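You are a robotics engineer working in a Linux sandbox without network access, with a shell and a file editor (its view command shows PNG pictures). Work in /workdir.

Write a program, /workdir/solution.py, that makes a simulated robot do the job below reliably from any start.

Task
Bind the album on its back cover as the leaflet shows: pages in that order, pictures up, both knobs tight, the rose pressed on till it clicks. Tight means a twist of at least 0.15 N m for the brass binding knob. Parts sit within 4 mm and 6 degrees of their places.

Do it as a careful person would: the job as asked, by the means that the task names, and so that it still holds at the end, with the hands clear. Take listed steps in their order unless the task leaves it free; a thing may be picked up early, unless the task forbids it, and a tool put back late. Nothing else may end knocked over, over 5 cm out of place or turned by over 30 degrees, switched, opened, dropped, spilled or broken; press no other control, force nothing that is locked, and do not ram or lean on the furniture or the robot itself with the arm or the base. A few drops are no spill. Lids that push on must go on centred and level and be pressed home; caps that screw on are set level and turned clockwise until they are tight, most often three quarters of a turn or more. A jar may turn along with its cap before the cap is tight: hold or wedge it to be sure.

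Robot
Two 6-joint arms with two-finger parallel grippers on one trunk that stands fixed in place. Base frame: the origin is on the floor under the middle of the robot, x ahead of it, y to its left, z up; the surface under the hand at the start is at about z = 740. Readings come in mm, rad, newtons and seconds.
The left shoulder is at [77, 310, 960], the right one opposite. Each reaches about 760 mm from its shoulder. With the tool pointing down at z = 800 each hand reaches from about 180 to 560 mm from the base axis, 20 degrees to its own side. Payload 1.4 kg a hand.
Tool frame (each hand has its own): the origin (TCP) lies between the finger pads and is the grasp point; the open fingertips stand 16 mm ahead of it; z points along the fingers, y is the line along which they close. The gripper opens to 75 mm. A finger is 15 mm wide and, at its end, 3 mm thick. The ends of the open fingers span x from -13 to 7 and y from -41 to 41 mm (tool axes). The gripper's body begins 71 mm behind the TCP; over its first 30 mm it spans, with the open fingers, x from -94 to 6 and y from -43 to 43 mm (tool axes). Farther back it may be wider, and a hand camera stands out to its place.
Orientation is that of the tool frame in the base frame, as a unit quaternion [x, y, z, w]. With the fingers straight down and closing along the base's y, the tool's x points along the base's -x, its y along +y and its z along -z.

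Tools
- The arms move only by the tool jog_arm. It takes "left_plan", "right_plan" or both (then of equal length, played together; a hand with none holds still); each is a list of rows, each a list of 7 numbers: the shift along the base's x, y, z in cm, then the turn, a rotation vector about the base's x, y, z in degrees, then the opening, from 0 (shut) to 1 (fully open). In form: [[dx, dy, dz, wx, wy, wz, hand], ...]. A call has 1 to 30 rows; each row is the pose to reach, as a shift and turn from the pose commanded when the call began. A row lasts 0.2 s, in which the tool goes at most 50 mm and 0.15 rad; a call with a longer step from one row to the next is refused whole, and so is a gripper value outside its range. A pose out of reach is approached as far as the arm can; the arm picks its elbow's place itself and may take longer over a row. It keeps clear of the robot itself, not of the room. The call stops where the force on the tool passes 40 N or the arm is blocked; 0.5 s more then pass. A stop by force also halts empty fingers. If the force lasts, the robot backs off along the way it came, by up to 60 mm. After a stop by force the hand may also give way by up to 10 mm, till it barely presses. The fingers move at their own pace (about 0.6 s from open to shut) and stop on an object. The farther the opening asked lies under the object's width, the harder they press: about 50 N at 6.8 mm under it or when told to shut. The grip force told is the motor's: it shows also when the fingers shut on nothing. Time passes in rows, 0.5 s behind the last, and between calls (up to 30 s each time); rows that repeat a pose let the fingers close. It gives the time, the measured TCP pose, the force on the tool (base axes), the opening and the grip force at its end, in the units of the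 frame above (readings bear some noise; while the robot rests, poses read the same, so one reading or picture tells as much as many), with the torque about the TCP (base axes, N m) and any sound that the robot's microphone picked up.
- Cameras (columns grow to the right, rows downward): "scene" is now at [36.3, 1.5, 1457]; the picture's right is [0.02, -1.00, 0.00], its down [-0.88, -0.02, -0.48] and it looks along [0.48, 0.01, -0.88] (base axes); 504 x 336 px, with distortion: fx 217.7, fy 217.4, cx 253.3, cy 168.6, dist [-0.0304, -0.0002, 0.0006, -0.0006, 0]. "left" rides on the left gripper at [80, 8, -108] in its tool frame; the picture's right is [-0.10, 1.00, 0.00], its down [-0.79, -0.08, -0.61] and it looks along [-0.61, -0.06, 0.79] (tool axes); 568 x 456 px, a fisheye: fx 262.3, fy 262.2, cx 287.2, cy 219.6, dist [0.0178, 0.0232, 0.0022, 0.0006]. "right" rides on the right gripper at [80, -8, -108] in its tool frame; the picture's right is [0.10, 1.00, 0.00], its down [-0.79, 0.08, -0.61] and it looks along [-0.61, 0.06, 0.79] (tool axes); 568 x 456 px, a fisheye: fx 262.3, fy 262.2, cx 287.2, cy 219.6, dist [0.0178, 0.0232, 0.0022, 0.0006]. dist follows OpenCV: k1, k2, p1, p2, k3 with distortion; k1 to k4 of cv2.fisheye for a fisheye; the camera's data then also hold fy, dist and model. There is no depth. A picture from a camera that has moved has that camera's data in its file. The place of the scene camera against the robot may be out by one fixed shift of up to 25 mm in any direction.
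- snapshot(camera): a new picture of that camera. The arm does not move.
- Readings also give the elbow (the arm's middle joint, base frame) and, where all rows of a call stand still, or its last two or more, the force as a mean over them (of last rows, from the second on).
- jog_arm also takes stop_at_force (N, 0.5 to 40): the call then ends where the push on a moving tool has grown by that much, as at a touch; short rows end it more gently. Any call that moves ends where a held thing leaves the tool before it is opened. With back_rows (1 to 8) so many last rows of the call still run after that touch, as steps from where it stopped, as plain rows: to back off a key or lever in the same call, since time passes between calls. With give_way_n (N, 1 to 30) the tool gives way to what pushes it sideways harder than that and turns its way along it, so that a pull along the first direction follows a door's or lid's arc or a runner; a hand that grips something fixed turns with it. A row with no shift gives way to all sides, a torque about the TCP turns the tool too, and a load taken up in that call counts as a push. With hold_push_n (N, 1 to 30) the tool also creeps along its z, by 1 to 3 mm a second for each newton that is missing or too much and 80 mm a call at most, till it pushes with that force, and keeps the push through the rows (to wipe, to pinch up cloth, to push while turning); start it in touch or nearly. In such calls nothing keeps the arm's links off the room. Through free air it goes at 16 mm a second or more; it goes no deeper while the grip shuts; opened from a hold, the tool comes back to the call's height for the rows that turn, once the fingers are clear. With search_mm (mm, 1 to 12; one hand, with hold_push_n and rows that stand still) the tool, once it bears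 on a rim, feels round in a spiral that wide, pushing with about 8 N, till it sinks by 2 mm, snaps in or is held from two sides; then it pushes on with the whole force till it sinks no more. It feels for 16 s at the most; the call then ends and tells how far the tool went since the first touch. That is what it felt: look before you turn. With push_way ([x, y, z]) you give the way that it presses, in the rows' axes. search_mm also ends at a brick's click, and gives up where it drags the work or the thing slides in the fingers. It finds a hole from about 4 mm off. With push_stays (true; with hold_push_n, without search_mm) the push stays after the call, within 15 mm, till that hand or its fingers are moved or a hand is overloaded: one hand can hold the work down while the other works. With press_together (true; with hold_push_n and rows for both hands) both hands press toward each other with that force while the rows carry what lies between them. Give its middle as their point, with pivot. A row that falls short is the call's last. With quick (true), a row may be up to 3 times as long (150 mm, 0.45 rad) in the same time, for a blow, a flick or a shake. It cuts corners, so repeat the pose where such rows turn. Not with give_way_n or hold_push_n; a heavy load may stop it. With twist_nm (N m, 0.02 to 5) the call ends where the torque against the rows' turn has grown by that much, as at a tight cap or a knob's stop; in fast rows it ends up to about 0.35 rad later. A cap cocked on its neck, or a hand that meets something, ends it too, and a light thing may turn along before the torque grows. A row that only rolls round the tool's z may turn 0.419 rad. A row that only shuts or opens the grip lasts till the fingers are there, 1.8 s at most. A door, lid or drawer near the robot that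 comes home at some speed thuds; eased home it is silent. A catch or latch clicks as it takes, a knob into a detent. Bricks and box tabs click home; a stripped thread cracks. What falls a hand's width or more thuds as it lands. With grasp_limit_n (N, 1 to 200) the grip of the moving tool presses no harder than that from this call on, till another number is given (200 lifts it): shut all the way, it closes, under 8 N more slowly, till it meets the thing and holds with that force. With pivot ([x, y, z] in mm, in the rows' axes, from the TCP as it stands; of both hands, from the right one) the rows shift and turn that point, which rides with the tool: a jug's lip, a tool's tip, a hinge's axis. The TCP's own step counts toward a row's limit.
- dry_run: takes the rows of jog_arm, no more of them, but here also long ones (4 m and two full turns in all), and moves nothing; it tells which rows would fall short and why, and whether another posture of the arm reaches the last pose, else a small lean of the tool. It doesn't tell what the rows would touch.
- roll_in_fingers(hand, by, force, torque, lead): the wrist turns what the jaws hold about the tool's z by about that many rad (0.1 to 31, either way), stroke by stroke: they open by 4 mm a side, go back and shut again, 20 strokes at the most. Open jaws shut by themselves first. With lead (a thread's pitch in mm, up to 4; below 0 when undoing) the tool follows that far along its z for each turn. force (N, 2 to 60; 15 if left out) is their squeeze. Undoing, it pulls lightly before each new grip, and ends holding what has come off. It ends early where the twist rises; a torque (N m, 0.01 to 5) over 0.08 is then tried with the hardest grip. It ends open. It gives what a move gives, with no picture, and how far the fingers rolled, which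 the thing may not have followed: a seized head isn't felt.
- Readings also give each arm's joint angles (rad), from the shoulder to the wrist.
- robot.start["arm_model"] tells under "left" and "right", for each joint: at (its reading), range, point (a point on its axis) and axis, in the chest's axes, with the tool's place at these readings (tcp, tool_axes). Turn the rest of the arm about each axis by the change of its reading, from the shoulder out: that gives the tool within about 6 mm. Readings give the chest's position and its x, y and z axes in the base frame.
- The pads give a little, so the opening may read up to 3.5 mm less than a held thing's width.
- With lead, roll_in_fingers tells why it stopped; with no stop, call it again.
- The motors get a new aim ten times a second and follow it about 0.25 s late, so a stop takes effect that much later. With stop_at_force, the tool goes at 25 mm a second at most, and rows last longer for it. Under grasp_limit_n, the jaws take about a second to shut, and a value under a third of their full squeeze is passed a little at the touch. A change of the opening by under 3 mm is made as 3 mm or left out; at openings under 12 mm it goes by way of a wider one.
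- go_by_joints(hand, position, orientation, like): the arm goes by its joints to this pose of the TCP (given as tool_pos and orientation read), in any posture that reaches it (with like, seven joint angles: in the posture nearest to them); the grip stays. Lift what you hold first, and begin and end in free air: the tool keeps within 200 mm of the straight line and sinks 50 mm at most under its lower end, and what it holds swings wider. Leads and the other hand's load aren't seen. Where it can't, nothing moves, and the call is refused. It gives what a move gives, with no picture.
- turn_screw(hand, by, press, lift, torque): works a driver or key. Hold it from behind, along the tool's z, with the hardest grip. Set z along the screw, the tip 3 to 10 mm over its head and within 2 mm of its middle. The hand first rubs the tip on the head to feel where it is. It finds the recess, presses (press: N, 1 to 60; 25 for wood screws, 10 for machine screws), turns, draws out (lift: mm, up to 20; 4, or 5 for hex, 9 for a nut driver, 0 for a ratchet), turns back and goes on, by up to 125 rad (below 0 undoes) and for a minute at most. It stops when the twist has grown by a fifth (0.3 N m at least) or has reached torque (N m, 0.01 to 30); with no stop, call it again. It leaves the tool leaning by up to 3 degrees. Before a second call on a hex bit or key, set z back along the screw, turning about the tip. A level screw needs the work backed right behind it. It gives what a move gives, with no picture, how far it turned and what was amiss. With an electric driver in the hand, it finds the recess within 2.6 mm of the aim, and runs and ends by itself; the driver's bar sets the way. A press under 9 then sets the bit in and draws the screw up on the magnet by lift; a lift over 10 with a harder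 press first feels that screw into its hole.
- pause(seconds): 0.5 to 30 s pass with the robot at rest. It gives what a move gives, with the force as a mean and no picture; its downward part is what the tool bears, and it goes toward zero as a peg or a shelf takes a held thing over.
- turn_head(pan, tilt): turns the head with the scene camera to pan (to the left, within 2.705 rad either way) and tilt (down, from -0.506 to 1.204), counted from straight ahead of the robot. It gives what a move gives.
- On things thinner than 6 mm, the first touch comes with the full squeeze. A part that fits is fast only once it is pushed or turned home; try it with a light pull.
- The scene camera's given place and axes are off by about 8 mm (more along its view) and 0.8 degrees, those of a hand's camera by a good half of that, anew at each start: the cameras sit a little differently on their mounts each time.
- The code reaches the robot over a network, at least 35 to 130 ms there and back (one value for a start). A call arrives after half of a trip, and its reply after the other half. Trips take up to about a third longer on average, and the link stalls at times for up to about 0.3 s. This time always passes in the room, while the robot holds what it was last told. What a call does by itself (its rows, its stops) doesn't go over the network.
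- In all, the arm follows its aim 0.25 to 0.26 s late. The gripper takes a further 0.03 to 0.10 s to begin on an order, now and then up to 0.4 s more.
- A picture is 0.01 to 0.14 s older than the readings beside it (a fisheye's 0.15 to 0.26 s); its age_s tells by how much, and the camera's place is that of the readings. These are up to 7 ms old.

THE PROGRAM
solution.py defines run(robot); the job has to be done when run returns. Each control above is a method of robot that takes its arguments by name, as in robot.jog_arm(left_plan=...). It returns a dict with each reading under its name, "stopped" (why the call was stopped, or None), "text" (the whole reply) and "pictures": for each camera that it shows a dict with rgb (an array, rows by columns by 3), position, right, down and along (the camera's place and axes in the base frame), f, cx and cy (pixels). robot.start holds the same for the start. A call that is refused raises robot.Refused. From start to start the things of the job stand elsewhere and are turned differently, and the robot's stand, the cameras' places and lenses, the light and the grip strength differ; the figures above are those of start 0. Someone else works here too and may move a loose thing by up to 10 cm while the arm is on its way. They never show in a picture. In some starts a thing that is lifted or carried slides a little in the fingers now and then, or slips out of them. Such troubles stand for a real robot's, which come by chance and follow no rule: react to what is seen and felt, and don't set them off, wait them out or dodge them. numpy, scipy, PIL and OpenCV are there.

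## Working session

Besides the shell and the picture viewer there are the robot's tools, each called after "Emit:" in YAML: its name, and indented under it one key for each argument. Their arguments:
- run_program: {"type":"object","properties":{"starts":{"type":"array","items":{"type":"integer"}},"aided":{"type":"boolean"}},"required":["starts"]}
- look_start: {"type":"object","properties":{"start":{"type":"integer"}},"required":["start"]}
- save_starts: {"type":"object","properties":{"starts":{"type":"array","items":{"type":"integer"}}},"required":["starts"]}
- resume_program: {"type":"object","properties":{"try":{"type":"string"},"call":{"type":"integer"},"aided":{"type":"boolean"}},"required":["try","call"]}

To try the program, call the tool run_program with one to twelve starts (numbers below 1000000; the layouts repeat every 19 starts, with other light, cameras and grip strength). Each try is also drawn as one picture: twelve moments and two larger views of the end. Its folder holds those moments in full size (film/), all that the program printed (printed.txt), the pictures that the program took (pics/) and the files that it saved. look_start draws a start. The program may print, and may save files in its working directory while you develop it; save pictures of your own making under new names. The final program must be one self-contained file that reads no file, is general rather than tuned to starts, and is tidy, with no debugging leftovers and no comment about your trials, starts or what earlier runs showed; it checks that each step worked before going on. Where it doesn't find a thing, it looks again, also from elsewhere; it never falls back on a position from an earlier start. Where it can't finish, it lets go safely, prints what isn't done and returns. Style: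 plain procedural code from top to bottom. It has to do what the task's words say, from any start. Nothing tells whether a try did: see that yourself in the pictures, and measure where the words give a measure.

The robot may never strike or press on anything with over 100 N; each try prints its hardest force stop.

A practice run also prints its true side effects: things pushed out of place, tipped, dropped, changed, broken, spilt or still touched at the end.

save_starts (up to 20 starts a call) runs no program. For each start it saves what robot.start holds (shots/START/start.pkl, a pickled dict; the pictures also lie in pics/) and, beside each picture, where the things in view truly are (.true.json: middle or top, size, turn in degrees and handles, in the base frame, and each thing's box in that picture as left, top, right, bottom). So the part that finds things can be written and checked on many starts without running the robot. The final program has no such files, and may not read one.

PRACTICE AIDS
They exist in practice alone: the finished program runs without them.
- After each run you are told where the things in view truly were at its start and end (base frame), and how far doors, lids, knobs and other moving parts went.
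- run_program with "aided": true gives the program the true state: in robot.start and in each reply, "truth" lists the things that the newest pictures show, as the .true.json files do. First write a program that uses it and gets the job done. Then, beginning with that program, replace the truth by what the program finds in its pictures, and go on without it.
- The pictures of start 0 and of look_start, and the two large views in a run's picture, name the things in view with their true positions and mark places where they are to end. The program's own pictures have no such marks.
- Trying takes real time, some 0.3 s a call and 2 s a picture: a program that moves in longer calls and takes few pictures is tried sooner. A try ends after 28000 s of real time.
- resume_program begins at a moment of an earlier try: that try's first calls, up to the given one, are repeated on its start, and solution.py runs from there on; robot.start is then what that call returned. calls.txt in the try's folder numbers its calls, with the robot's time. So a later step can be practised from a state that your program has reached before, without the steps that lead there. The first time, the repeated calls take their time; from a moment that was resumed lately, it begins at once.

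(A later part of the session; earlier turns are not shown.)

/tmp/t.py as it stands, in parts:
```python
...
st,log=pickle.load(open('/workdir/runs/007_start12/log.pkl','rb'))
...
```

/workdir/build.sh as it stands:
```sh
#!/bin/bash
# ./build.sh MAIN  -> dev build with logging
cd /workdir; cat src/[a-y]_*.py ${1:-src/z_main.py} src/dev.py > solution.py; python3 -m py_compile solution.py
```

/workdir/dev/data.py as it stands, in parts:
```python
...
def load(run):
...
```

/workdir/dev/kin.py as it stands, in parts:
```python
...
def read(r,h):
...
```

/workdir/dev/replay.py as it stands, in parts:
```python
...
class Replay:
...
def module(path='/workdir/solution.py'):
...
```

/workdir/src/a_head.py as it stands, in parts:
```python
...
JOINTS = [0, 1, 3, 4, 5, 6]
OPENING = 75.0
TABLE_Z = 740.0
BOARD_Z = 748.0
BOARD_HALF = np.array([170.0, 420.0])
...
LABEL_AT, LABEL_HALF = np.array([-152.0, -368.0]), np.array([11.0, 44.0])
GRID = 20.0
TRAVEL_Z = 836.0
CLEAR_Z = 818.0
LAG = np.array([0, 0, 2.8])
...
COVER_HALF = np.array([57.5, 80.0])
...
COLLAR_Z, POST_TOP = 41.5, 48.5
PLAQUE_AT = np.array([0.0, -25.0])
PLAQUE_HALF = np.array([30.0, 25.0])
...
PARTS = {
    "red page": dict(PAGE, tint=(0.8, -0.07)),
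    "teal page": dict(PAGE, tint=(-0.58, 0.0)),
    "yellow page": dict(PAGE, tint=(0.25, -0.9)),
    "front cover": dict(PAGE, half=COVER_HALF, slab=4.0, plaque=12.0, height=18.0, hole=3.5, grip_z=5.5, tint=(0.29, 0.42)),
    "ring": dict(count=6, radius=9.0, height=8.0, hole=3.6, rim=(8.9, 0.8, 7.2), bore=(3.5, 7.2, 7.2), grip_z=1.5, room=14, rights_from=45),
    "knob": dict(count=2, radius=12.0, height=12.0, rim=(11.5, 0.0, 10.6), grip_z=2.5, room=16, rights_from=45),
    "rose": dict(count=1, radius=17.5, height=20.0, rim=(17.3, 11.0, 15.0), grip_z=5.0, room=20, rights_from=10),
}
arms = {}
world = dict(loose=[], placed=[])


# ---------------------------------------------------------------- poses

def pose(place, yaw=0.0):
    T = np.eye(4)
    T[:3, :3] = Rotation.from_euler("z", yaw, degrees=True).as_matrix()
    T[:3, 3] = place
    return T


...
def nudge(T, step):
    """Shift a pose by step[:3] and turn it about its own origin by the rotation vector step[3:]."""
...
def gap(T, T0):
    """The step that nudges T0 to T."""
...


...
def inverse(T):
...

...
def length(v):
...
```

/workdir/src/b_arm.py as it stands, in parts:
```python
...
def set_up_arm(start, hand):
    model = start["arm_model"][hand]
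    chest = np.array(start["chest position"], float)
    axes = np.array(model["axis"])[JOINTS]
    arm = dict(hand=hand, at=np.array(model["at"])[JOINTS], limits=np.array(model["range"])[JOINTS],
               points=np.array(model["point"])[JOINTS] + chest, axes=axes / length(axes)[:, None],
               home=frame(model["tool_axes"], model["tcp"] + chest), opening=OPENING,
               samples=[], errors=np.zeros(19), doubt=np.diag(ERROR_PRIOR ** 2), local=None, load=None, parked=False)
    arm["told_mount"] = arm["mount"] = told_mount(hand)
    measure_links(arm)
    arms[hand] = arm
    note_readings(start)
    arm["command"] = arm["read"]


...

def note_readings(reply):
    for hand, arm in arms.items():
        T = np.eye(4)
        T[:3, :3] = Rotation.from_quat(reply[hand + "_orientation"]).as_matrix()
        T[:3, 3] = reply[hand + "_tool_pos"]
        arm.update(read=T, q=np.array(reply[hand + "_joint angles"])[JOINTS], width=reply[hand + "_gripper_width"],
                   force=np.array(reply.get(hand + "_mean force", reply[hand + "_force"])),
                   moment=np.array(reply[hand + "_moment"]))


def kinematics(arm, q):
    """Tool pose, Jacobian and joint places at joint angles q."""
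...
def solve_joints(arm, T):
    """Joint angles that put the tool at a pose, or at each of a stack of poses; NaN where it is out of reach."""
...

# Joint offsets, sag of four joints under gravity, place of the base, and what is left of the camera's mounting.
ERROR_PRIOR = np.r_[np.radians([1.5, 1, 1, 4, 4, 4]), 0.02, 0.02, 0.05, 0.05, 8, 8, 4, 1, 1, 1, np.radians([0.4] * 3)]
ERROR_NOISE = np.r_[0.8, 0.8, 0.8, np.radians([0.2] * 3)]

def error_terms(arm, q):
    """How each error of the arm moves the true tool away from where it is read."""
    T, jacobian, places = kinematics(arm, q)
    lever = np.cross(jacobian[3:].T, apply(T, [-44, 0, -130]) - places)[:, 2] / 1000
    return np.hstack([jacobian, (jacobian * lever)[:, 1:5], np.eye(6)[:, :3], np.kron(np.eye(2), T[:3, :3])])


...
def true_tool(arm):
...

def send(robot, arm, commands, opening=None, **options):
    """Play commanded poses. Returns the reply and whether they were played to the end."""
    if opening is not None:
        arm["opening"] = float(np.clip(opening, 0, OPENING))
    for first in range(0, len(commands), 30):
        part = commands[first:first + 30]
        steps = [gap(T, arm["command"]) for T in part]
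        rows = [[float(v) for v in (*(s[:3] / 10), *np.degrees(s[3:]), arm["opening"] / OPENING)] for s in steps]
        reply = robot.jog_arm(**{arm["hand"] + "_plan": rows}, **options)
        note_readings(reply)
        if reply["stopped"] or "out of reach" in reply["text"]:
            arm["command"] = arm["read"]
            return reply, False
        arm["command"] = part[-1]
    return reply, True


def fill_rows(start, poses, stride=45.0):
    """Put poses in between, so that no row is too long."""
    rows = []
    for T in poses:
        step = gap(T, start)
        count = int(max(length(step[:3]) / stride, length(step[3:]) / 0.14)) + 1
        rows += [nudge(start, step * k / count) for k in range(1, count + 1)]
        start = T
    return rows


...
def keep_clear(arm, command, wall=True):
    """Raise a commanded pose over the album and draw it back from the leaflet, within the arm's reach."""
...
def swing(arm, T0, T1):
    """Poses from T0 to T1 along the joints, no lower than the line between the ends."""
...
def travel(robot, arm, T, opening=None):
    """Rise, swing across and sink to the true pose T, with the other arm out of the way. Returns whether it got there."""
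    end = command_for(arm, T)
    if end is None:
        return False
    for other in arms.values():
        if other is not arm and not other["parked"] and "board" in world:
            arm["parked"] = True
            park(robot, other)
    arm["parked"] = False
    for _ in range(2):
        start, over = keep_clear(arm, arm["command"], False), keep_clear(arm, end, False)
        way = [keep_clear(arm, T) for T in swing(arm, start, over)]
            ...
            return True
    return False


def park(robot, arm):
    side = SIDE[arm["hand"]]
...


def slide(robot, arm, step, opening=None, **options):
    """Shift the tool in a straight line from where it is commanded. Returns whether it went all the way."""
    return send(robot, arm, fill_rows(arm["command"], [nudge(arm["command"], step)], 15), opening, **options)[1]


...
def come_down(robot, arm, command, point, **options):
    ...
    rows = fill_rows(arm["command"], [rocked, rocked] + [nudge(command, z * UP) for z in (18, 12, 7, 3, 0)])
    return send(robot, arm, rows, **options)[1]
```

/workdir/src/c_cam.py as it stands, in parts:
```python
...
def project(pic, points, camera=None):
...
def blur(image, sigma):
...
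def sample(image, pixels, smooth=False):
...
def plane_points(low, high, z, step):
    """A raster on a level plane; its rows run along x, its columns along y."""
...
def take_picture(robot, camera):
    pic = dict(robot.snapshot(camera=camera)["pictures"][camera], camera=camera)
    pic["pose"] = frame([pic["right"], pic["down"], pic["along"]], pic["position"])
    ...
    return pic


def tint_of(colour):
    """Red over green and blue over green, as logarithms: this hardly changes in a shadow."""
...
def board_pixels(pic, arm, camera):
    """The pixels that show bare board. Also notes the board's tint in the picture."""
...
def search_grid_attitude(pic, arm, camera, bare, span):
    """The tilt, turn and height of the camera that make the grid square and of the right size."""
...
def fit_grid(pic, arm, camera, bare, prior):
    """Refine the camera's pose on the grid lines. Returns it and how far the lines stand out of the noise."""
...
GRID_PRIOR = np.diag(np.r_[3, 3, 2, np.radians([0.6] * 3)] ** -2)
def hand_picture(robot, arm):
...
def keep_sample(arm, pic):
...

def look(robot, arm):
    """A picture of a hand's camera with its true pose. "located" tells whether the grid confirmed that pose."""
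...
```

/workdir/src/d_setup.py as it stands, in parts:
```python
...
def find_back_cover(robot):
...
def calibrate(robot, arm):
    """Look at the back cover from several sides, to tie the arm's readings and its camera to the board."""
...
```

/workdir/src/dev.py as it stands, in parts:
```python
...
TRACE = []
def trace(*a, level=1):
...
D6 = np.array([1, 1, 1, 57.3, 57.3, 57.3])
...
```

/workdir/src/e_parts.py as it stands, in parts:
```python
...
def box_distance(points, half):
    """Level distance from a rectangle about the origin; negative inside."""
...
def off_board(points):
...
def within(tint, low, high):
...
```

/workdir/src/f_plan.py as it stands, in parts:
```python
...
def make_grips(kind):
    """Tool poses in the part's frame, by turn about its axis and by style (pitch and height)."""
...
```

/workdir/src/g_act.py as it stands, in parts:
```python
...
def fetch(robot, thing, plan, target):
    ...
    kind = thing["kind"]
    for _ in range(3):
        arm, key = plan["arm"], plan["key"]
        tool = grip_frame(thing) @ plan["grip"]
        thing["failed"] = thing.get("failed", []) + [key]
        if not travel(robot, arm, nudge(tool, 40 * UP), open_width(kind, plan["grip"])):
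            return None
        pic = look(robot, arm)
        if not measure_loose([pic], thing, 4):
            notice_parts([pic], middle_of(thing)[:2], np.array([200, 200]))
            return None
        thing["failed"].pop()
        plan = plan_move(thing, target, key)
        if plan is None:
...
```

```bash
cd /workdir; cp -r src /tmp/src_bak_ctx4; python3 - <<'E'
def sub(path, old, new, count=1):
    s=open(path).read()
    assert old in s, (path, old[:60])
    open(path,'w').write(s.replace(old,new,count))
def between(path, start, end, new):
    s=open(path).read(); a=s.index(start); b=s.index(end,a) if end else len(s)
    open(path,'w').write(s[:a]+new+s[b:])

# ---- head
H='src/a_head.py'
sub(H,'OPENING = 75.0\n','STIFFNESS = np.array([80.0, 80, 80, 10, 10, 10])\nOPENING = 75.0\n')
sub(H,'PLAQUE_AT = ','# A knob starts this high on its thread, which has a lead of 1 mm. The stud is this tall.\nTHREAD_START, STUD = 5.7, 6.0\nTIGHT = 0.24\nPLAQUE_AT = ')
sub(H,'grip_z=2.5, room=16, rights_from=45','grip_z=2.5, room=16, rights_from=45')
sub(H,'height=20.0, rim=(17.3, 11.0, 15.0), grip_z','height=20.0, grip_z')
sub(H,'world = dict(loose=[], placed=[])\n','''world = dict(loose=[], placed=[])


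class Setback(Exception):
    """A step didn't work and has to be taken up anew."""


def require(condition, trouble):
    if not condition:
        raise Setback(trouble)
''')

# ---- arm
B='src/b_arm.py'
sub(B,'errors=np.zeros(19)','errors=0 * ERROR_PRIOR')
between(B,'# Joint offsets, sag','ERROR_NOISE','''# Joint offsets, sag of four joints under gravity, place of the base, what is left of the camera's mounting,
# and shifts that grow with each joint's angle.
ERROR_PRIOR = np.r_[np.radians([1.5, 1, 1, 4, 4, 4]), 0.02, 0.02, 0.05, 0.05, 15, 15, 8, 1, 1, 1, np.radians([0.4] * 3),
                    np.repeat([12, 12, 12, 12, 6, 1], 3)]
''')
sub(B,'''    return np.hstack([jacobian, (jacobian * lever)[:, 1:5], np.eye(6)[:, :3], np.kron(np.eye(2), T[:3, :3])])''',
'''    shift = np.eye(6)[:, :3]
    return np.hstack([jacobian, (jacobian * lever)[:, 1:5], shift, np.kron(np.eye(2), T[:3, :3]),
                      np.kron(q - [0, 0.7, 1.2, 1, np.pi / 2, 0], shift)])''')
between(B,'def send(','def fill_rows','''def send(robot, arm, commands, opening=None, **options):
    """Play commanded poses. Returns whether they were played to the end."""
    if opening is not None:
        arm["opening"] = float(np.clip(opening, 0, OPENING))
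    for first in range(0, len(commands), 30):
        part = commands[first:first + 30]
        steps = [gap(T, arm["command"]) for T in part]
        rows = [[float(v) for v in (*(s[:3] / 10), *np.degrees(s[3:]), arm["opening"] / OPENING)] for s in steps]
        reply = robot.jog_arm(**{arm["hand"] + "_plan": rows}, **options)
        note_readings(reply)
        arm["stopped"] = reply["stopped"] or ""
        whole = not arm["stopped"] and "out of reach" not in reply["text"]
        arm["command"] = part[-1] if whole else arm["read"]
        if arm["load"] and ("left the tool" in arm["stopped"] or arm["width"] < arm["load"]["width"] - 6):
            thing, arm["load"] = arm["load"], None
            world["lost_at"] = (true_tool(arm) @ thing["in_hand"])[:3, 3]
            raise Setback(f"the {thing['kind']} slipped out of the fingers")
        if not whole:
            return False
    return True


''')
sub(B,'''def note_readings(reply):
''','''def note_readings(reply):
    world["clicks"] = world.get("clicks", 0) + any(word in str(reply.get("heard")) for word in ("snap", "click"))
''')
between(B,'    for _ in range(2):\n        start, over','def park','''    for _ in range(3):
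        start, over = keep_clear(arm, arm["command"], False), keep_clear(arm, end, False)
        way = [keep_clear(arm, T) for T in swing(arm, start, over)]
        whole = send(robot, arm, fill_rows(arm["command"], [start, *way, over, over, end]), opening)
        lag = gap(arm["read"], arm["command"])
        if arm["stopped"] or whole and length(lag[:3]) < 14 and length(lag[3:]) < 0.035:
            return whole
        arm["command"] = arm["read"]
    return False


''')
sub(B,'15), opening, **options)[1]','15), opening, **options)')
sub(B,'    return send(robot, arm, rows, **options)[1]','''    return send(robot, arm, rows, **options)


def pressing(arm, command, force):
    """The command under which the soft joints press straight down with this force, while the tool stays where it is."""
    q = solve_joints(arm, command)
    T, jacobian, _ = kinematics(arm, arm["q"] if np.isnan(q[0]) else q)
    return nudge(command, jacobian @ (jacobian[2] * -force / 1000 / STIFFNESS))''')

# ---- camera
C='src/c_cam.py'
between(C,'def look(robot, arm)',None,'''def pick_cell(pic, camera, expected, doubt):
    """The grid repeats. Shift the camera by whole cells, so that the board's edges and the back cover show in their places."""
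    raster = plane_points(world["board"] - BOARD_HALF - 60, world["board"] + BOARD_HALF + 60, BOARD_Z, 4.0)
    pixels, ways = project(pic, raster, camera), camera[:3, 3] - raster
    seen = (sample(pic["free"].astype(np.float32), pixels) > 0.99) & (ways[..., 2] > 0.45 * length(ways))
    colour = sample(blur(pic["colour"], 1), pixels)
    tint = tint_of(colour) - pic["tint"]
    board, wood = seen & (length(tint * [1, 0.6]) < 0.045), seen & within(tint, *WOOD)
    board &= colour[..., 1] > 0.5 * np.median(colour[board, 1]) if board.any() else False

    def misfit(shift):
        places = raster[board] + shift
        wrong = np.sum((off_board(places) > 4) | (box_distance(places[:, :2] - world["jig"], COVER_HALF) < -4))
        wrong += np.sum(off_board(raster[wood] + shift) < -4)
        return wrong / 10 + 3 * np.log1p(((camera[:2, 3] + shift[:2] - expected[:2, 3]) / (doubt[:2] + 2)) ** 2 / 2).sum()

    shifts = plane_points([-GRID] * 2, [GRID + 1] * 2, 0, GRID).reshape(-1, 3)
    trace("cell", np.sort([misfit(s) for s in shifts])[:3], min(shifts, key=misfit), level=3)
    return nudge(camera, min(shifts, key=misfit))


def look(robot, arm):
    """A picture of a hand's camera with its true pose. "located" tells whether the grid confirmed that pose."""
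    pic = hand_picture(robot, arm)
    expected = pic["pose"]
    terms = error_terms(arm, arm["q"])
    doubt = np.sqrt(np.diag(terms @ arm["doubt"] @ terms.T) + ERROR_NOISE ** 2)
    bare = board_pixels(pic, arm, expected)
    pic["located"] = False
    if bare.sum() > 2500:
        starts = [lambda: expected, lambda: search_grid_attitude(pic, arm, expected, bare, 2)]
        for start in starts[::-1] if doubt[3:].max() > 0.008 else starts:
            camera, score = fit_grid(pic, arm, start(), bare, GRID_PRIOR)
            if score > 10:
                camera = pick_cell(pic, camera, expected, doubt)
            change = np.abs(gap(camera, expected))
            trace("look", score, change * D6, doubt * D6, level=3)
            if score > 10 and np.all(change < np.r_[7, 7, 7, [0.025] * 3] + 4 * doubt * [1, 1, 1, 0.5, 0.5, 0.5]):
                pic.update(pose=camera, located=True)
                keep_sample(arm, pic)
                break
    pic["tool"] = pic["pose"] @ inverse(arm["mount"])
    return pic
''')
sub(H,'GRID = 20.0\n','GRID = 20.0\nWOOD = [0.15, -0.55], [0.5, -0.12]\n')
E
python3 - <<'E'
import pickle
s,L=pickle.load(open('/workdir/runs/026_start11/log.pkl','rb'))
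print([(i,r.get('heard')) for i,(n,k,r) in enumerate(L) if 'heard' in r['text']])
E
./build.sh; cat > dev/t36.py <<'E'
"""re-run look() of the current build on all hand pictures of a run"""
import sys,io,contextlib
from replay import *
np.set_printoptions(precision=1,suppress=True,linewidth=200)
run=sys.argv[1]; m=module(); r=Replay(run)
class Stop(BaseException): pass
# calibrate through the normal code, then feed the pictures one by one
m.VERBOSE=-1
for k in m.PARTS: m.PARTS[k]['grips']=m.make_grips(k)
for h in m.SIDE: m.set_up_arm(r.start,h)
class One:
    def __init__(s,rep): s.rep=rep
    def snapshot(s,camera): return s.rep
    def turn_head(s,**k): pass
m.travel=lambda *a,**k: True
done=set(); i=0; L=r.log
class Feed:
    def snapshot(s,camera):
        global i
        while not(L[i][0]=='snapshot'):
            if not isinstance(L[i][2],str): m.note_readings(L[i][2])
            i+=1
        i+=1; return L[i-1][2]
    def turn_head(s,**k): pass
f=Feed(); m.find_back_cover(f); out=[]
while True:
    nxt=[l for l in L[i:] if l[0]=='snapshot']
    if not nxt: break
    arm=m.arms[nxt[0][1]['camera']]
    if arm['hand'] not in done: m.calibrate(f,arm); done.add(arm['hand']); m.world.setdefault('album',m.pose([*m.world['jig'],748])); continue
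    j=i
    while L[j][0]!='snapshot': m.note_readings(L[j][2]); j+=1
    n=len(m.TRACE); p=m.look(f,arm); t=[x.split('] ',1)[1] for x in m.TRACE[n:]]
    cell=[x for x in t if x.startswith('cell')]
    v=[float(x) for x in cell[-1].replace('[',' ').replace(']',' ').split()[1:]] if cell else [0,99,0,0,0,0]
    out.append(v[1]-v[0])
    if not p['located'] or v[3] or v[4] or v[1]-v[0]<12 or len(arm['samples'])<6: print(i,arm['hand'],p['located'],*t,sep=' | ')
print(len(out),'margins',np.percentile(out,[0,5,50]))
E
cd dev; for r in 014_start1 014_start11; do echo $r; python3 t36.py $r | cut -c1-220; done
```

```text
[(22, 'snap')]
014_start1
14 | left | True | cell [ 81.37 104.56 107.  ] [0. 0. 0.] | look 31.9 [1.82 3.32 0.47 0.12 0.31 0.02] [7.05 6.77 6.59 0.37 0.28 0.24]
16 | left | True | cell [ 67.55  94.3  102.89] [0. 0. 0.] | look 29.02 [0.54 1.31 0.49 0.35 0.23 0.05] [5.61 5.75 5.26 0.27 0.27 0.23]
29 | right | True | cell [70.06 91.7  97.73] [20.  0.  0.] | look 49.47 [13.37  1.13  1.4   0.07  0.77  0.69] [12.59 12.46 11.48  0.27  0.28  0.23]
31 | right | True | cell [61.29 88.51 95.69] [0. 0. 0.] | look 40.97 [2.82 1.61 0.23 0.32 0.75 0.56] [6.99 7.05 6.37 0.24 0.26 0.22]
39 | right | True | cell [16.82 27.47 34.63] [0. 0. 0.] | look 55.33 [0.06 0.96 1.72 0.9  0.12 0.1 ] [1.35 1.35 1.34 0.21 0.22 0.21]
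46 | right | True | cell [51.01 60.82 61.78] [0. 0. 0.] | look 56.25 [4.62 0.94 0.24 0.36 0.09 0.1 ] [0.98 1.03 0.99 0.23 0.23 0.21]
48 | right | True | cell [44.18 53.98 54.89] [0. 0. 0.] | look 56.95 [0.1  0.67 0.11 0.05 0.06 0.13] [0.93 0.97 0.93 0.22 0.22 0.21]
50 | right | True | cell [40.14 49.91 50.99] [0. 0. 0.] | look 59.15 [0.32 0.32 0.1  0.05 0.05 0.02] [0.9  0.93 0.9  0.22 0.22 0.21]
52 | right | True | cell [41.01 50.82 51.79] [0. 0. 0.] | look 59.02 [0.18 0.12 0.44 0.03 0.05 0.  ] [0.88 0.89 0.88 0.21 0.22 0.21]
54 | right | True | cell [42.48 52.47 53.39] [0. 0. 0.] | look 57.03 [0.09 0.66 0.17 0.04 0.1  0.01] [0.87 0.87 0.86 0.21 0.21 0.21]
56 | right | True | cell [38.23 48.09 49.11] [0. 0. 0.] | look 57.1 [0.12 0.38 0.31 0.03 0.06 0.03] [0.86 0.87 0.86 0.21 0.21 0.21]
58 | right | True | cell [41.52 51.61 52.44] [0. 0. 0.] | look 56.31 [0.01 0.29 0.14 0.02 0.02 0.07] [0.85 0.85 0.85 0.21 0.21 0.21]
60 | right | True | cell [40.27 49.84 51.5 ] [0. 0. 0.] | look 57.7 [0.73 0.98 0.02 0.18 0.05 0.03] [0.85 0.85 0.84 0.21 0.21 0.21]
62 | right | True | cell [37.77 47.81 48.13] [0. 0. 0.] | look 59.3 [0.68 1.   0.18 0.19 0.04 0.03] [0.84 0.85 0.84 0.21 0.21 0.21]
64 | right | True | cell [39.66 49.37 50.72] [0. 0. 0.] | look 60.6 [0.53 0.78 0.13 0.03 0.01 0.13] [0.84 0.84 0.84 0.21 0.21 0.21]
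66 | right | True | cell [38.84 48.51 50.  ] [0. 0. 0.] | look 56.61 [0.54 0.67 0.03 0.01 0.01 0.07] [0.84 0.84 0.83 0.21 0.21 0.2 ]
68 | right | True | cell [38.45 48.5  49.43] [0. 0. 0.] | look 58.81 [0.17 0.46 0.03 0.07 0.12 0.03] [0.83 0.83 0.83 0.21 0.21 0.2 ]
70 | right | True | cell [37.11 47.07 48.35] [0. 0. 0.] | look 58.34 [0.69 0.32 0.13 0.09 0.14 0.02] [0.83 0.83 0.83 0.21 0.21 0.2 ]
72 | right | True | cell [37.75 47.52 49.32] [0. 0. 0.] | look 57.57 [0.   0.52 0.44 0.   0.02 0.03] [0.83 0.83 0.83 0.21 0.21 0.2 ]
74 | right | True | cell [36.63 46.72 47.47] [0. 0. 0.] | look 58.84 [0.34 0.78 0.06 0.06 0.02 0.08] [0.83 0.83 0.83 0.21 0.21 0.2 ]
76 | right | True | cell [39.14 48.96 51.01] [0. 0. 0.] | look 57.81 [0.06 0.43 0.16 0.1  0.   0.05] [0.82 0.82 0.82 0.21 0.21 0.2 ]
78 | right | True | cell [39.31 49.34 50.93] [0. 0. 0.] | look 57.53 [0.1  0.18 0.35 0.02 0.02 0.07] [0.82 0.82 0.82 0.2  0.21 0.2 ]
80 | right | True | cell [37.8  47.81 48.54] [0. 0. 0.] | look 57.86 [1.05 1.51 0.48 0.04 0.03 0.2 ] [0.82 0.82 0.82 0.2  0.21 0.2 ]
82 | right | True | cell [38.74 48.76 49.9 ] [0. 0. 0.] | look 58.88 [0.47 0.09 0.21 0.05 0.06 0.09] [0.82 0.82 0.82 0.2  0.2  0.2 ]
84 | right | True | cell [39.14 48.95 50.42] [0. 0. 0.] | look 58.68 [0.09 0.47 0.14 0.01 0.04 0.06] [0.82 0.82 0.82 0.2  0.2  0.2 ]
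86 | right | True | cell [41.52 51.56 52.75] [0. 0. 0.] | look 55.52 [0.3  0.18 0.15 0.03 0.05 0.08] [0.82 0.82 0.82 0.2  0.2  0.2 ]
88 | right | True | cell [42.39 51.49 53.69] [0. 0. 0.] | look 57.21 [1.2  1.56 0.03 0.01 0.04 0.14] [0.82 0.82 0.82 0.2  0.2  0.2 ]
90 | right | True | cell [41.97 51.81 53.35] [0. 0. 0.] | look 57.68 [0.43 0.41 0.34 0.03 0.01 0.05] [0.82 0.82 0.82 0.2  0.2  0.2 ]
92 | right | True | cell [38.06 48.11 48.75] [0. 0. 0.] | look 57.05 [0.9  1.31 0.31 0.11 0.08 0.06] [0.82 0.82 0.82 0.2  0.2  0.2 ]
94 | right | True | cell [38.34 48.36 50.12] [0. 0. 0.] | look 58.43 [0.44 0.06 0.33 0.06 0.05 0.14] [0.82 0.82 0.82 0.2  0.2  0.2 ]
96 | right | True | cell [38.03 48.12 49.68] [0. 0. 0.] | look 56.97 [0.06 0.4  0.24 0.   0.04 0.01] [0.82 0.82 0.82 0.2  0.2  0.2 ]
98 | right | True | cell [40.2  50.21 52.  ] [0. 0. 0.] | look 54.75 [0.11 0.03 0.37 0.05 0.03 0.01] [0.81 0.82 0.81 0.2  0.2  0.2 ]
100 | right | True | cell [38.99 49.07 50.05] [0. 0. 0.] | look 59.97 [0.59 0.38 0.37 0.14 0.   0.04] [0.82 0.82 0.82 0.2  0.2  0.2 ]
102 | right | True | cell [40.7 50.7 52. ] [0. 0. 0.] | look 59.43 [0.1  0.   0.02 0.01 0.01 0.02] [0.81 0.82 0.81 0.2  0.2  0.2 ]
104 | right | True | cell [40.12 49.78 52.03] [0. 0. 0.] | look 57.14 [0.75 0.78 0.13 0.16 0.04 0.03] [0.81 0.81 0.81 0.2  0.2  0.2 ]
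106 | right | True | cell [41.02 51.13 52.01] [0. 0. 0.] | look 58.83 [0.62 0.89 0.34 0.12 0.01 0.05] [0.81 0.81 0.81 0.2  0.2  0.2 ]
108 | right | True | cell [38.36 48.24 50.25] [0. 0. 0.] | look 59.08 [0.44 0.37 0.46 0.05 0.04 0.03] [0.81 0.81 0.81 0.2  0.2  0.2 ]
110 | right | True | cell [39.66 49.69 50.94] [0. 0. 0.] | look 57.89 [0.94 0.09 0.6  0.08 0.22 0.06] [0.81 0.81 0.81 0.2  0.2  0.2 ]
112 | right | True | cell [40.01 50.12 50.84] [0. 0. 0.] | look 58.82 [0.37 0.65 0.45 0.06 0.08 0.23] [0.81 0.81 0.81 0.2  0.2  0.2 ]
114 | right | True | cell [39.61 49.15 50.92] [0. 0. 0.] | look 57.11 [1.13 0.99 0.13 0.02 0.17 0.16] [0.81 0.81 0.81 0.2  0.2  0.2 ]
116 | right | True | cell [38.61 48.34 49.52] [0. 0. 0.] | look 61.64 [0.82 0.67 0.23 0.05 0.01 0.16] [0.81 0.81 0.81 0.2  0.2  0.2 ]
118 | right | True | cell [38.36 47.84 49.66] [0. 0. 0.] | look 58.74 [0.9  1.07 0.04 0.15 0.1  0.07] [0.81 0.81 0.81 0.2  0.2  0.2 ]
49 margins [ 9.1   9.55 10.02]
014_start11
12 | left | True | cell [ 66.61  91.89 101.88] [0. 0. 0.] | look 30.04 [1.72 1.08 0.12 0.29 0.14 0.17] [5.58 5.48 5.23 0.29 0.27 0.23]
14 | left | True | cell [65.62 88.7  95.22] [0. 0. 0.] | look 27.03 [0.71 0.88 0.33 0.36 0.42 0.09] [7.02 6.85 6.76 0.25 0.23 0.22]
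27 | right | True | cell [66.42 89.07 89.59] [0. 0. 0.] | look 49.1 [1.41 3.   0.87 0.18 0.27 0.56] [6.72 6.63 6.42 0.46 0.38 0.28]
29 | right | True | cell [58.23 88.77 91.56] [0. 0. 0.] | look 42.98 [1.23 0.49 0.53 0.45 0.33 0.53] [7.11 6.99 6.56 0.27 0.28 0.23]
37 | right | True | cell [15.35 27.13 29.93] [0. 0. 0.] | look 77.57 [0.33 0.53 0.26 0.1  0.04 0.08] [1.33 1.31 1.31 0.22 0.22 0.21]
40 | right | True | cell [13.42 23.53 26.38] [0. 0. 0.] | look 82.35 [0.28 0.19 0.48 0.04 0.02 0.01] [1.04 1.04 1.04 0.22 0.22 0.21]
50 | left | True | look 9.46 [2.01 5.04 3.2  1.45 1.87 0.17] [3.76 3.84 3.29 0.33 0.26 0.22] | cell [20.18 24.92 25.34] [0. 0. 0.] | look 21.3 [2.83 1.79 3.52 0.77 0.36 0.06] [3.76 3.84 3.29 0.33 0.26 0.22]
52 | left | True | cell [15.34 24.3  24.32] [0. 0. 0.] | look 22.34 [0.04 1.   1.08 0.19 0.12 0.1 ] [1.25 1.27 1.25 0.26 0.24 0.22]
54 | left | False
57 | left | False
59 | left | False
61 | left | True | cell [23.31 29.67 30.81] [0. 0. 0.] | look 30.05 [0.79 1.91 0.96 0.01 0.09 0.26] [2.36 2.5  2.4  0.24 0.24 0.21]
63 | left | True | cell [18.94 27.87 28.05] [0. 0. 0.] | look 33.12 [0.5  0.02 1.06 0.08 0.14 0.06] [1.17 1.17 1.18 0.23 0.23 0.21]
65 | left | True | cell [17.81 27.25 27.34] [0. 0. 0.] | look 30.48 [0.27 0.07 0.01 0.05 0.12 0.01] [0.99 0.99 0.99 0.22 0.22 0.21]
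67 | left | True | cell [18.4  27.94 27.97] [0. 0. 0.] | look 31.77 [0.12 0.01 0.04 0.04 0.1  0.01] [0.93 0.93 0.93 0.22 0.22 0.21]
69 | left | True | cell [16.92 26.39 26.49] [0. 0. 0.] | look 32.66 [0.33 0.08 0.08 0.   0.04 0.03] [0.92 0.92 0.92 0.22 0.21 0.21]
71 | left | True | cell [15.71 25.32 25.35] [0. 0. 0.] | look 34.44 [0.2  0.04 0.06 0.04 0.13 0.07] [0.92 0.92 0.92 0.21 0.21 0.21]
73 | left | True | cell [ 1.92 10.98 11.07] [0. 0. 0.] | look 47.57 [0.32 0.11 0.05 0.05 0.18 0.03] [1.14 1.13 1.14 0.21 0.21 0.21]
76 | left | True | cell [25.45 35.1  35.23] [0. 0. 0.] | look 33.63 [0.24 0.46 0.3  0.01 0.15 0.04] [0.86 0.86 0.86 0.21 0.21 0.21]
78 | left | True | cell [36.34 45.14 48.16] [0. 0. 0.] | look 33.63 [0.62 0.83 0.8  0.38 0.1  0.11] [1.43 1.44 1.33 0.24 0.23 0.21]
80 | left | True | cell [18.43 27.12 27.65] [0. 0. 0.] | look 36.04 [0.15 0.93 0.7  0.01 0.12 0.03] [1.18 1.19 1.18 0.23 0.23 0.21]
83 | left | True | cell [15.31 24.69 24.7 ] [0. 0. 0.] | look 33.84 [0.24 0.03 0.22 0.05 0.12 0.03] [1.03 1.03 1.02 0.22 0.22 0.21]
85 | left | True | cell [22.3  31.87 31.92] [0. 0. 0.] | look 34.95 [0.05 0.1  0.21 0.04 0.02 0.01] [0.92 0.92 0.92 0.22 0.22 0.21]
87 | left | True | cell [29.66 36.56 42.62] [0. 0. 0.] | look 30.32 [2.66 3.45 3.02 0.52 0.56 0.1 ] [1.58 1.61 1.44 0.28 0.27 0.21]
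89 | left | True | cell [27.73 37.7  41.7 ] [0. 0. 0.] | look 31.83 [0.41 0.   0.05 0.02 0.03 0.03] [1.08 1.08 1.07 0.24 0.24 0.21]
91 | left | True | cell [27.72 37.89 41.91] [0. 0. 0.] | look 28.88 [0.04 0.31 0.08 0.04 0.04 0.01] [0.96 0.97 0.96 0.23 0.23 0.21]
93 | left | True | cell [27.38 37.3  41.78] [0. 0. 0.] | look 32.45 [0.06 0.66 0.12 0.06 0.02 0.01] [0.92 0.92 0.92 0.22 0.22 0.2 ]
95 | left | True | cell [26.51 36.75 40.64] [0. 0. 0.] | look 31.0 [0.19 0.02 0.   0.05 0.02 0.01] [0.89 0.89 0.89 0.22 0.22 0.2 ]
97 | left | True | cell [25.8  36.09 39.34] [0. 0. 0.] | look 31.93 [0.03 0.09 0.09 0.03 0.01 0.  ] [0.88 0.88 0.88 0.22 0.22 0.2 ]
99 | left | True | cell [25.52 35.09 38.28] [0. 0. 0.] | look 33.0 [0.3  0.16 0.12 0.06 0.03 0.01] [0.9  0.9  0.9  0.21 0.21 0.2 ]
102 | left | True | cell [27.11 37.84 41.29] [0. 0. 0.] | look 30.17 [0.06 0.78 0.77 0.02 0.04 0.03] [0.85 0.85 0.85 0.21 0.21 0.2 ]
104 | left | True | cell [34.14 45.82 45.97] [0. 0. 0.] | look 39.43 [0.37 1.14 0.41 0.05 0.08 0.29] [0.89 0.93 0.88 0.21 0.21 0.2 ]
106 | left | True | cell [ 9.52 18.34 19.41] [0. 0. 0.] | look 40.81 [0.44 1.34 0.44 0.02 0.14 0.22] [0.92 0.96 0.9  0.21 0.21 0.2 ]
109 | left | True | cell [ 5.22 14.72 14.84] [0. 0. 0.] | look 40.36 [0.26 0.2  0.06 0.02 0.07 0.02] [0.91 0.93 0.89 0.21 0.21 0.2 ]
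111 | left | True | cell [15.03 24.63 24.77] [0. 0. 0.] | look 40.15 [0.33 0.26 0.18 0.04 0.26 0.01] [0.86 0.87 0.86 0.21 0.21 0.2 ]
113 | left | True | cell [37.57 47.6  50.12] [0. 0. 0.] | look 38.92 [0.19 0.74 1.78 0.12 0.13 0.02] [1.41 1.41 1.02 0.22 0.22 0.2 ]
115 | left | True | cell [34.6  45.14 47.16] [0. 0. 0.] | look 41.66 [0.15 0.04 0.06 0.   0.03 0.03] [1.04 1.05 0.96 0.21 0.22 0.2 ]
117 | left | True | cell [34.82 45.15 47.92] [0. 0. 0.] | look 39.85 [0.06 0.29 0.36 0.   0.04 0.03] [0.95 0.95 0.91 0.21 0.21 0.2 ]
119 | left | True | cell [34.83 45.62 47.52] [0. 0. 0.] | look 42.04 [0.2  0.35 0.13 0.06 0.01 0.05] [0.91 0.91 0.89 0.21 0.21 0.2 ]
121 | left | True | cell [34.41 45.09 46.82] [0. 0. 0.] | look 41.18 [0.07 0.21 0.05 0.05 0.03 0.06] [0.89 0.89 0.88 0.21 0.21 0.2 ]
123 | left | True | cell [33.49 44.38 45.17] [0. 0. 0.] | look 46.22 [0.02 0.71 0.02 0.04 0.06 0.03] [0.88 0.88 0.87 0.21 0.21 0.2 ]
125 | left | True | cell [29.69 39.04 40.55] [0. 0. 0.] | look 46.44 [0.08 0.72 0.38 0.   0.06 0.  ] [0.89 0.89 0.89 0.21 0.21 0.2 ]
128 | left | True | cell [34.9  45.71 47.44] [0. 0. 0.] | look 43.3 [0.07 0.05 0.18 0.03 0.02 0.  ] [0.85 0.85 0.85 0.21 0.21 0.2 ]
132 | left | True | cell [16.13 25.4  26.63] [0. 0. 0.] | look 48.56 [0.16 0.39 0.53 0.04 0.24 0.01] [0.92 1.01 0.89 0.2  0.21 0.2 ]
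135 | left | True | cell [15.   24.31 25.04] [0. 0. 0.] | look 48.11 [0.08 0.75 0.3  0.03 0.06 0.03] [0.9  0.95 0.88 0.2  0.21 0.2 ]
139 | left | True | cell [35.11 44.48 44.86] [0. 0. 0.] | look 39.72 [0.07 1.34 0.23 0.1  0.03 0.04] [0.88 0.88 0.84 0.2  0.21 0.2 ]
141 | left | True | cell [32.2  41.41 42.  ] [0. 0. 0.] | look 42.38 [0.32 1.02 0.78 0.04 0.02 0.06] [0.87 0.87 0.84 0.2  0.21 0.2 ]
143 | left | True | cell [32.29 41.74 42.11] [0. 0. 0.] | look 43.34 [0.34 0.64 0.86 0.02 0.04 0.03] [0.86 0.86 0.83 0.2  0.21 0.2 ]
145 | left | True | cell [28.84 38.32 38.65] [0. 0. 0.] | look 41.35 [0.29 0.4  0.24 0.02 0.05 0.03] [0.86 0.86 0.83 0.2  0.21 0.2 ]
147 | left | True | cell [26.25 35.84 36.06] [0. 0. 0.] | look 43.88 [0.38 0.38 0.12 0.06 0.   0.02] [0.85 0.85 0.83 0.2  0.2  0.2 ]
149 | left | True | cell [20.76 30.77 33.43] [0. 0. 0.] | look 45.48 [0.51 0.27 0.19 0.06 0.02 0.  ] [0.86 0.86 0.84 0.2  0.2  0.2 ]
152 | left | True | cell [34.98 45.95 47.67] [0. 0. 0.] | look 41.85 [0.15 0.66 0.37 0.03 0.09 0.14] [0.84 0.84 0.82 0.2  0.2  0.2 ]
154 | left | True | cell [16.96 26.38 31.97] [0. 0. 0.] | look 38.04 [0.81 0.51 1.29 0.37 0.03 0.22] [0.92 0.91 0.88 0.21 0.21 0.2 ]
156 | left | True | cell [11.81 21.5  24.57] [0. 0. 0.] | look 35.34 [0.77 0.22 0.36 0.07 0.04 0.15] [0.89 0.9  0.87 0.21 0.21 0.2 ]
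159 | left | True | cell [ 9.18 18.8  23.06] [0. 0. 0.] | look 36.9 [0.65 0.12 0.3  0.04 0.06 0.09] [0.88 0.89 0.86 0.21 0.21 0.2 ]
161 | left | True | cell [12.25 22.07 27.41] [0. 0. 0.] | look 38.56 [1.01 0.62 1.38 0.1  0.05 0.08] [0.86 0.86 0.85 0.21 0.21 0.2 ]
164 | left | True | cell [24.76 33.87 37.81] [0. 0. 0.] | look 36.41 [0.21 0.93 0.36 0.19 0.09 0.02] [0.85 0.85 0.84 0.21 0.21 0.2 ]
166 | left | True | cell [23.78 33.64 36.28] [0. 0. 0.] | look 36.22 [0.26 0.62 0.21 0.05 0.03 0.01] [0.84 0.84 0.84 0.21 0.21 0.2 ]
168 | left | True | cell [23.94 34.14 36.05] [0. 0. 0.] | look 37.43 [0.08 1.38 0.7  0.05 0.02 0.01] [0.84 0.84 0.83 0.21 0.21 0.2 ]
170 | left | True | cell [24.26 33.8  37.33] [0. 0. 0.] | look 34.03 [0.14 0.56 2.05 0.   0.22 0.02] [0.83 0.83 0.83 0.21 0.21 0.2 ]
172 | left | True | cell [24.17 34.32 37.34] [0. 0. 0.] | look 35.41 [0.26 0.54 0.88 0.06 0.15 0.06] [0.83 0.83 0.83 0.21 0.21 0.2 ]
174 | left | True | cell [23.03 32.96 35.78] [0. 0. 0.] | look 38.71 [0.08 0.38 0.1  0.01 0.06 0.05] [0.83 0.83 0.83 0.21 0.21 0.2 ]
176 | left | True | cell [24.   33.58 36.47] [0. 0. 0.] | look 36.47 [0.11 0.02 0.18 0.04 0.   0.03] [0.83 0.83 0.83 0.21 0.21 0.2 ]
178 | left | True | cell [24.44 34.22 36.43] [0. 0. 0.] | look 37.74 [0.15 0.85 0.38 0.04 0.02 0.07] [0.83 0.83 0.82 0.21 0.21 0.2 ]
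180 | left | True | cell [23.85 33.43 36.33] [0. 0. 0.] | look 34.41 [0.01 0.54 0.26 0.03 0.01 0.02] [0.82 0.82 0.82 0.2  0.2  0.2 ]
182 | left | True | cell [24.11 34.   36.27] [0. 0. 0.] | look 38.86 [0.15 0.76 0.1  0.03 0.02 0.02] [0.82 0.82 0.82 0.2  0.2  0.2 ]
184 | left | True | cell [24.57 34.36 36.82] [0. 0. 0.] | look 35.58 [0.17 0.59 0.2  0.   0.04 0.02] [0.82 0.82 0.82 0.2  0.2  0.2 ]
186 | left | True | cell [22.82 33.27 34.91] [0. 0. 0.] | look 39.14 [0.09 0.28 0.61 0.01 0.02 0.04] [0.82 0.82 0.82 0.2  0.2  0.2 ]
188 | left | True | cell [22.71 32.5  34.48] [0. 0. 0.] | look 37.69 [0.22 0.02 0.23 0.03 0.05 0.01] [0.82 0.82 0.82 0.2  0.2  0.2 ]
191 | left | True | cell [24.46 33.64 37.33] [0. 0. 0.] | look 35.27 [0.05 1.2  0.77 0.05 0.02 0.  ] [0.82 0.82 0.82 0.2  0.2  0.2 ]
193 | left | True | cell [29.91 40.23 42.55] [0. 0. 0.] | look 55.37 [0.18 0.14 0.04 0.13 0.09 0.07] [0.83 0.83 0.82 0.2  0.2  0.2 ]
195 | left | True | cell [15.61 25.32 28.32] [0. 0. 0.] | look 62.97 [0.21 0.16 0.26 0.06 0.03 0.05] [0.84 0.83 0.82 0.2  0.2  0.2 ]
198 | left | True | cell [ 7.32 17.13 19.5 ] [0. 0. 0.] | look 62.03 [0.18 0.23 0.06 0.01 0.08 0.  ] [0.84 0.84 0.83 0.2  0.2  0.2 ]
200 | left | True | cell [18.4  28.18 31.08] [0. 0. 0.] | look 61.82 [0.01 0.01 0.23 0.01 0.   0.05] [0.83 0.83 0.82 0.2  0.2  0.2 ]
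202 | left | True | cell [24.36 35.49 35.82] [0. 0. 0.] | look 42.15 [0.37 1.15 0.84 0.18 0.   0.16] [0.85 0.85 0.83 0.2  0.2  0.2 ]
204 | left | True | cell [20.57 31.39 31.53] [0. 0. 0.] | look 42.75 [0.22 0.93 0.23 0.15 0.03 0.07] [0.84 0.84 0.83 0.2  0.2  0.2 ]
206 | left | True | cell [19.55 30.46 30.81] [0. 0. 0.] | look 45.7 [0.31 0.43 0.22 0.05 0.   0.1 ] [0.83 0.83 0.83 0.2  0.2  0.2 ]
208 | left | True | cell [20.75 31.32 32.12] [0. 0. 0.] | look 45.38 [0.04 0.51 0.26 0.02 0.04 0.02] [0.83 0.83 0.82 0.2  0.2  0.2 ]
210 | left | True | cell [20.01 30.57 31.  ] [0. 0. 0.] | look 44.69 [0.27 0.05 0.29 0.1  0.06 0.02] [0.83 0.83 0.82 0.2  0.2  0.2 ]
212 | left | True | cell [18.23 28.67 28.89] [0. 0. 0.] | look 43.56 [0.16 0.39 0.36 0.11 0.04 0.01] [0.83 0.83 0.82 0.2  0.2  0.2 ]
214 | left | True | cell [14.92 24.89 25.26] [0. 0. 0.] | look 48.34 [0.12 0.29 0.03 0.04 0.03 0.02] [0.83 0.83 0.83 0.2  0.2  0.2 ]
217 | left | True | cell [21.32 32.46 32.8 ] [0. 0. 0.] | look 41.33 [0.02 0.28 0.6  0.02 0.05 0.04] [0.83 0.83 0.82 0.2  0.2  0.2 ]
221 | left | True | cell [26.94 38.56 39.6 ] [0. 0. 0.] | look 49.21 [0.42 0.24 0.59 0.03 0.1  0.05] [0.9  0.91 0.88 0.2  0.2  0.2 ]
224 | left | True | cell [31.21 40.98 43.89] [0. 0. 0.] | look 47.83 [0.01 0.19 0.09 0.01 0.05 0.06] [0.89 0.9  0.87 0.2  0.2  0.2 ]
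228 | left | True | cell [34.13 44.   44.05] [0. 0. 0.] | look 41.19 [0.07 0.42 0.45 0.13 0.03 0.03] [0.83 0.83 0.82 0.2  0.2  0.2 ]
230 | left | True | cell [36.13 45.78 46.  ] [0. 0. 0.] | look 41.56 [0.14 0.39 0.42 0.08 0.09 0.05] [0.82 0.82 0.82 0.2  0.2  0.2 ]
232 | left | True | cell [32.93 42.66 42.66] [0. 0. 0.] | look 43.43 [0.33 0.17 0.57 0.03 0.02 0.02] [0.82 0.82 0.82 0.2  0.2  0.2 ]
234 | left | True | cell [30.5  40.26 40.32] [0. 0. 0.] | look 44.57 [0.01 0.1  0.22 0.   0.02 0.01] [0.82 0.82 0.81 0.2  0.2  0.2 ]
236 | left | True | cell [30.   39.78 39.8 ] [0. 0. 0.] | look 44.83 [0.06 0.03 0.16 0.02 0.07 0.  ] [0.82 0.82 0.82 0.2  0.2  0.2 ]
238 | left | True | cell [27.71 37.5  37.51] [0. 0. 0.] | look 46.27 [0.25 0.02 0.35 0.01 0.04 0.03] [0.82 0.82 0.82 0.2  0.2  0.2 ]
241 | left | True | cell [29.73 38.65 41.23] [0. 0. 0.] | look 42.56 [0.11 0.84 0.86 0.01 0.01 0.03] [0.82 0.82 0.81 0.2  0.2  0.2 ]
243 | left | True | cell [14.84 24.55 24.57] [0. 0. 0.] | look 45.59 [0.33 0.3  0.64 0.07 0.16 0.07] [0.84 0.84 0.82 0.2  0.2  0.2 ]
245 | left | True | cell [15.02 24.65 24.82] [0. 0. 0.] | look 49.81 [0.1  0.29 0.28 0.   0.16 0.01] [0.85 0.85 0.83 0.2  0.2  0.2 ]
248 | left | True | cell [14.96 24.51 24.79] [0. 0. 0.] | look 51.51 [0.27 0.49 0.23 0.11 0.01 0.01] [0.85 0.85 0.83 0.2  0.2  0.2 ]
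250 | left | True | cell [12.54 21.93 22.41] [0. 0. 0.] | look 50.42 [0.28 0.82 0.07 0.01 0.02 0.04] [0.84 0.84 0.83 0.2  0.2  0.2 ]
253 | left | True | cell [48.17 57.22 58.01] [0. 0. 0.] | look 37.0 [0.43 1.37 0.26 0.08 0.09 0.28] [0.82 0.82 0.82 0.2  0.2  0.2 ]
255 | left | True | cell [44.36 52.78 54.  ] [0. 0. 0.] | look 40.46 [0.34 2.11 0.07 0.04 0.08 0.29] [0.82 0.82 0.82 0.2  0.2  0.2 ]
257 | left | True | cell [44.11 53.84 53.96] [0. 0. 0.] | look 41.02 [0.08 0.2  0.03 0.02 0.04 0.  ] [0.82 0.82 0.81 0.2  0.2  0.2 ]
259 | left | True | cell [45.82 55.32 55.73] [0. 0. 0.] | look 42.04 [0.83 0.71 0.05 0.04 0.17 0.11] [0.82 0.82 0.81 0.2  0.2  0.2 ]
261 | left | True | cell [43.79 53.49 53.66] [0. 0. 0.] | look 40.48 [0.63 0.31 0.   0.06 0.14 0.07] [0.81 0.81 0.81 0.2  0.2  0.2 ]
263 | left | True | cell [45.55 55.17 55.45] [0. 0. 0.] | look 45.19 [0.25 0.48 0.26 0.   0.02 0.06] [0.81 0.81 0.81 0.2  0.2  0.2 ]
265 | left | True | cell [44.03 53.71 53.91] [0. 0. 0.] | look 44.47 [0.25 0.35 0.59 0.02 0.02 0.01] [0.81 0.81 0.81 0.2  0.2  0.2 ]
267 | left | True | cell [38.81 48.1  48.71] [0. 0. 0.] | look 43.19 [0.24 1.06 1.05 0.   0.08 0.05] [0.81 0.82 0.81 0.2  0.2  0.2 ]
270 | left | True | cell [54.48 63.66 64.36] [0. 0. 0.] | look 37.72 [0.3  1.2  1.03 0.04 0.06 0.1 ] [0.81 0.81 0.81 0.2  0.2  0.2 ]
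272 | left | True | cell [18.03 27.06 27.52] [0. 0. 0.] | look 35.39 [1.18 0.79 0.12 0.4  0.07 0.1 ] [0.98 1.04 0.95 0.2  0.2  0.2 ]
274 | left | True | cell [13.29 22.07 22.86] [0. 0. 0.] | look 39.01 [0.71 1.38 0.17 0.06 0.09 0.14] [0.94 0.97 0.92 0.2  0.2  0.2 ]
277 | left | True | cell [16.03 25.46 25.7 ] [0. 0. 0.] | look 37.46 [0.08 0.41 0.27 0.05 0.01 0.01] [0.91 0.93 0.9  0.2  0.2  0.2 ]
279 | left | True | cell [14.12 23.69 23.83] [0. 0. 0.] | look 39.59 [0.16 0.25 0.35 0.07 0.05 0.  ] [0.88 0.89 0.87 0.2  0.2  0.2 ]
281 | left | True | cell [32.42 42.16 42.26] [0. 0. 0.] | look 49.88 [0.23 0.17 0.06 0.11 0.01 0.15] [0.82 0.82 0.82 0.2  0.2  0.2 ]
283 | left | True | cell [36.22 45.92 46.1 ] [0. 0. 0.] | look 49.35 [0.15 0.32 0.29 0.07 0.04 0.06] [0.81 0.81 0.81 0.2  0.2  0.2 ]
285 | left | True | cell [37.11 46.84 46.98] [0. 0. 0.] | look 50.45 [0.05 0.23 0.21 0.02 0.03 0.01] [0.81 0.81 0.81 0.2  0.2  0.2 ]
287 | left | True | cell [34.61 44.1  44.53] [0. 0. 0.] | look 53.45 [0.18 0.75 0.1  0.02 0.05 0.07] [0.81 0.81 0.81 0.2  0.2  0.2 ]
289 | left | True | cell [34.01 43.78 43.86] [0. 0. 0.] | look 49.3 [0.19 0.14 0.06 0.05 0.01 0.05] [0.81 0.81 0.81 0.2  0.2  0.2 ]
291 | left | True | cell [33.9  43.68 43.75] [0. 0. 0.] | look 48.98 [0.05 0.13 0.07 0.01 0.08 0.02] [0.81 0.81 0.81 0.2  0.2  0.2 ]
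293 | left | True | cell [30.64 40.29 40.3 ] [0. 0. 0.] | look 49.67 [0.17 0.4  0.01 0.05 0.07 0.05] [0.81 0.81 0.81 0.2  0.2  0.2 ]
295 | left | True | cell [28.5  38.31 38.32] [0. 0. 0.] | look 49.01 [0.08 0.02 0.18 0.05 0.07 0.  ] [0.81 0.81 0.81 0.2  0.2  0.2 ]
298 | left | True | cell [35.42 44.88 45.33] [0. 0. 0.] | look 50.49 [0.14 0.78 0.53 0.   0.05 0.03] [0.81 0.81 0.81 0.2  0.2  0.2 ]
302 | left | True | cell [ 9.26 19.94 21.32] [0. 0. 0.] | look 35.46 [0.15 0.58 0.45 0.04 0.05 0.17] [0.86 0.88 0.85 0.2  0.2  0.2 ]
305 | left | True | cell [ 5.6  15.28 16.2 ] [0. 0. 0.] | look 36.49 [0.01 0.03 0.37 0.02 0.09 0.  ] [0.85 0.87 0.84 0.2  0.2  0.2 ]
307 | left | True | cell [ 8.21 18.26 20.36] [0. 0. 0.] | look 35.22 [0.1  0.16 0.56 0.08 0.03 0.04] [0.85 0.86 0.84 0.2  0.2  0.2 ]
309 | left | True | cell [22.8  32.59 32.92] [0. 0. 0.] | look 39.98 [0.11 0.04 0.11 0.03 0.01 0.06] [0.81 0.81 0.81 0.2  0.2  0.2 ]
311 | left | True | cell [20.34 30.19 30.24] [0. 0. 0.] | look 40.13 [0.14 0.43 0.28 0.04 0.   0.2 ] [0.81 0.81 0.81 0.2  0.2  0.2 ]
313 | left | True | cell [22.22 31.91 32.41] [0. 0. 0.] | look 37.16 [0.08 0.35 0.09 0.   0.04 0.02] [0.81 0.81 0.81 0.2  0.2  0.2 ]
315 | left | True | cell [21.12 31.01 31.02] [0. 0. 0.] | look 40.43 [0.05 0.33 0.19 0.01 0.02 0.04] [0.81 0.81 0.81 0.2  0.2  0.2 ]
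317 | left | True | cell [23.21 33.02 33.03] [0. 0. 0.] | look 43.39 [0.23 0.03 0.33 0.01 0.06 0.02] [0.81 0.81 0.81 0.2  0.2  0.2 ]
319 | left | True | cell [21.71 31.46 31.47] [0. 0. 0.] | look 46.9 [0.22 0.17 0.45 0.02 0.   0.01] [0.81 0.81 0.81 0.2  0.2  0.2 ]
321 | left | True | cell [21.74 31.38 31.53] [0. 0. 0.] | look 44.07 [0.08 0.46 0.16 0.02 0.02 0.01] [0.81 0.81 0.81 0.2  0.2  0.2 ]
324 | left | True | cell [23.01 32.77 32.84] [0. 0. 0.] | look 38.94 [0.12 0.12 0.37 0.03 0.02 0.02] [0.81 0.82 0.81 0.2  0.2  0.2 ]
140 margins [4.74 8.82 9.78]
```

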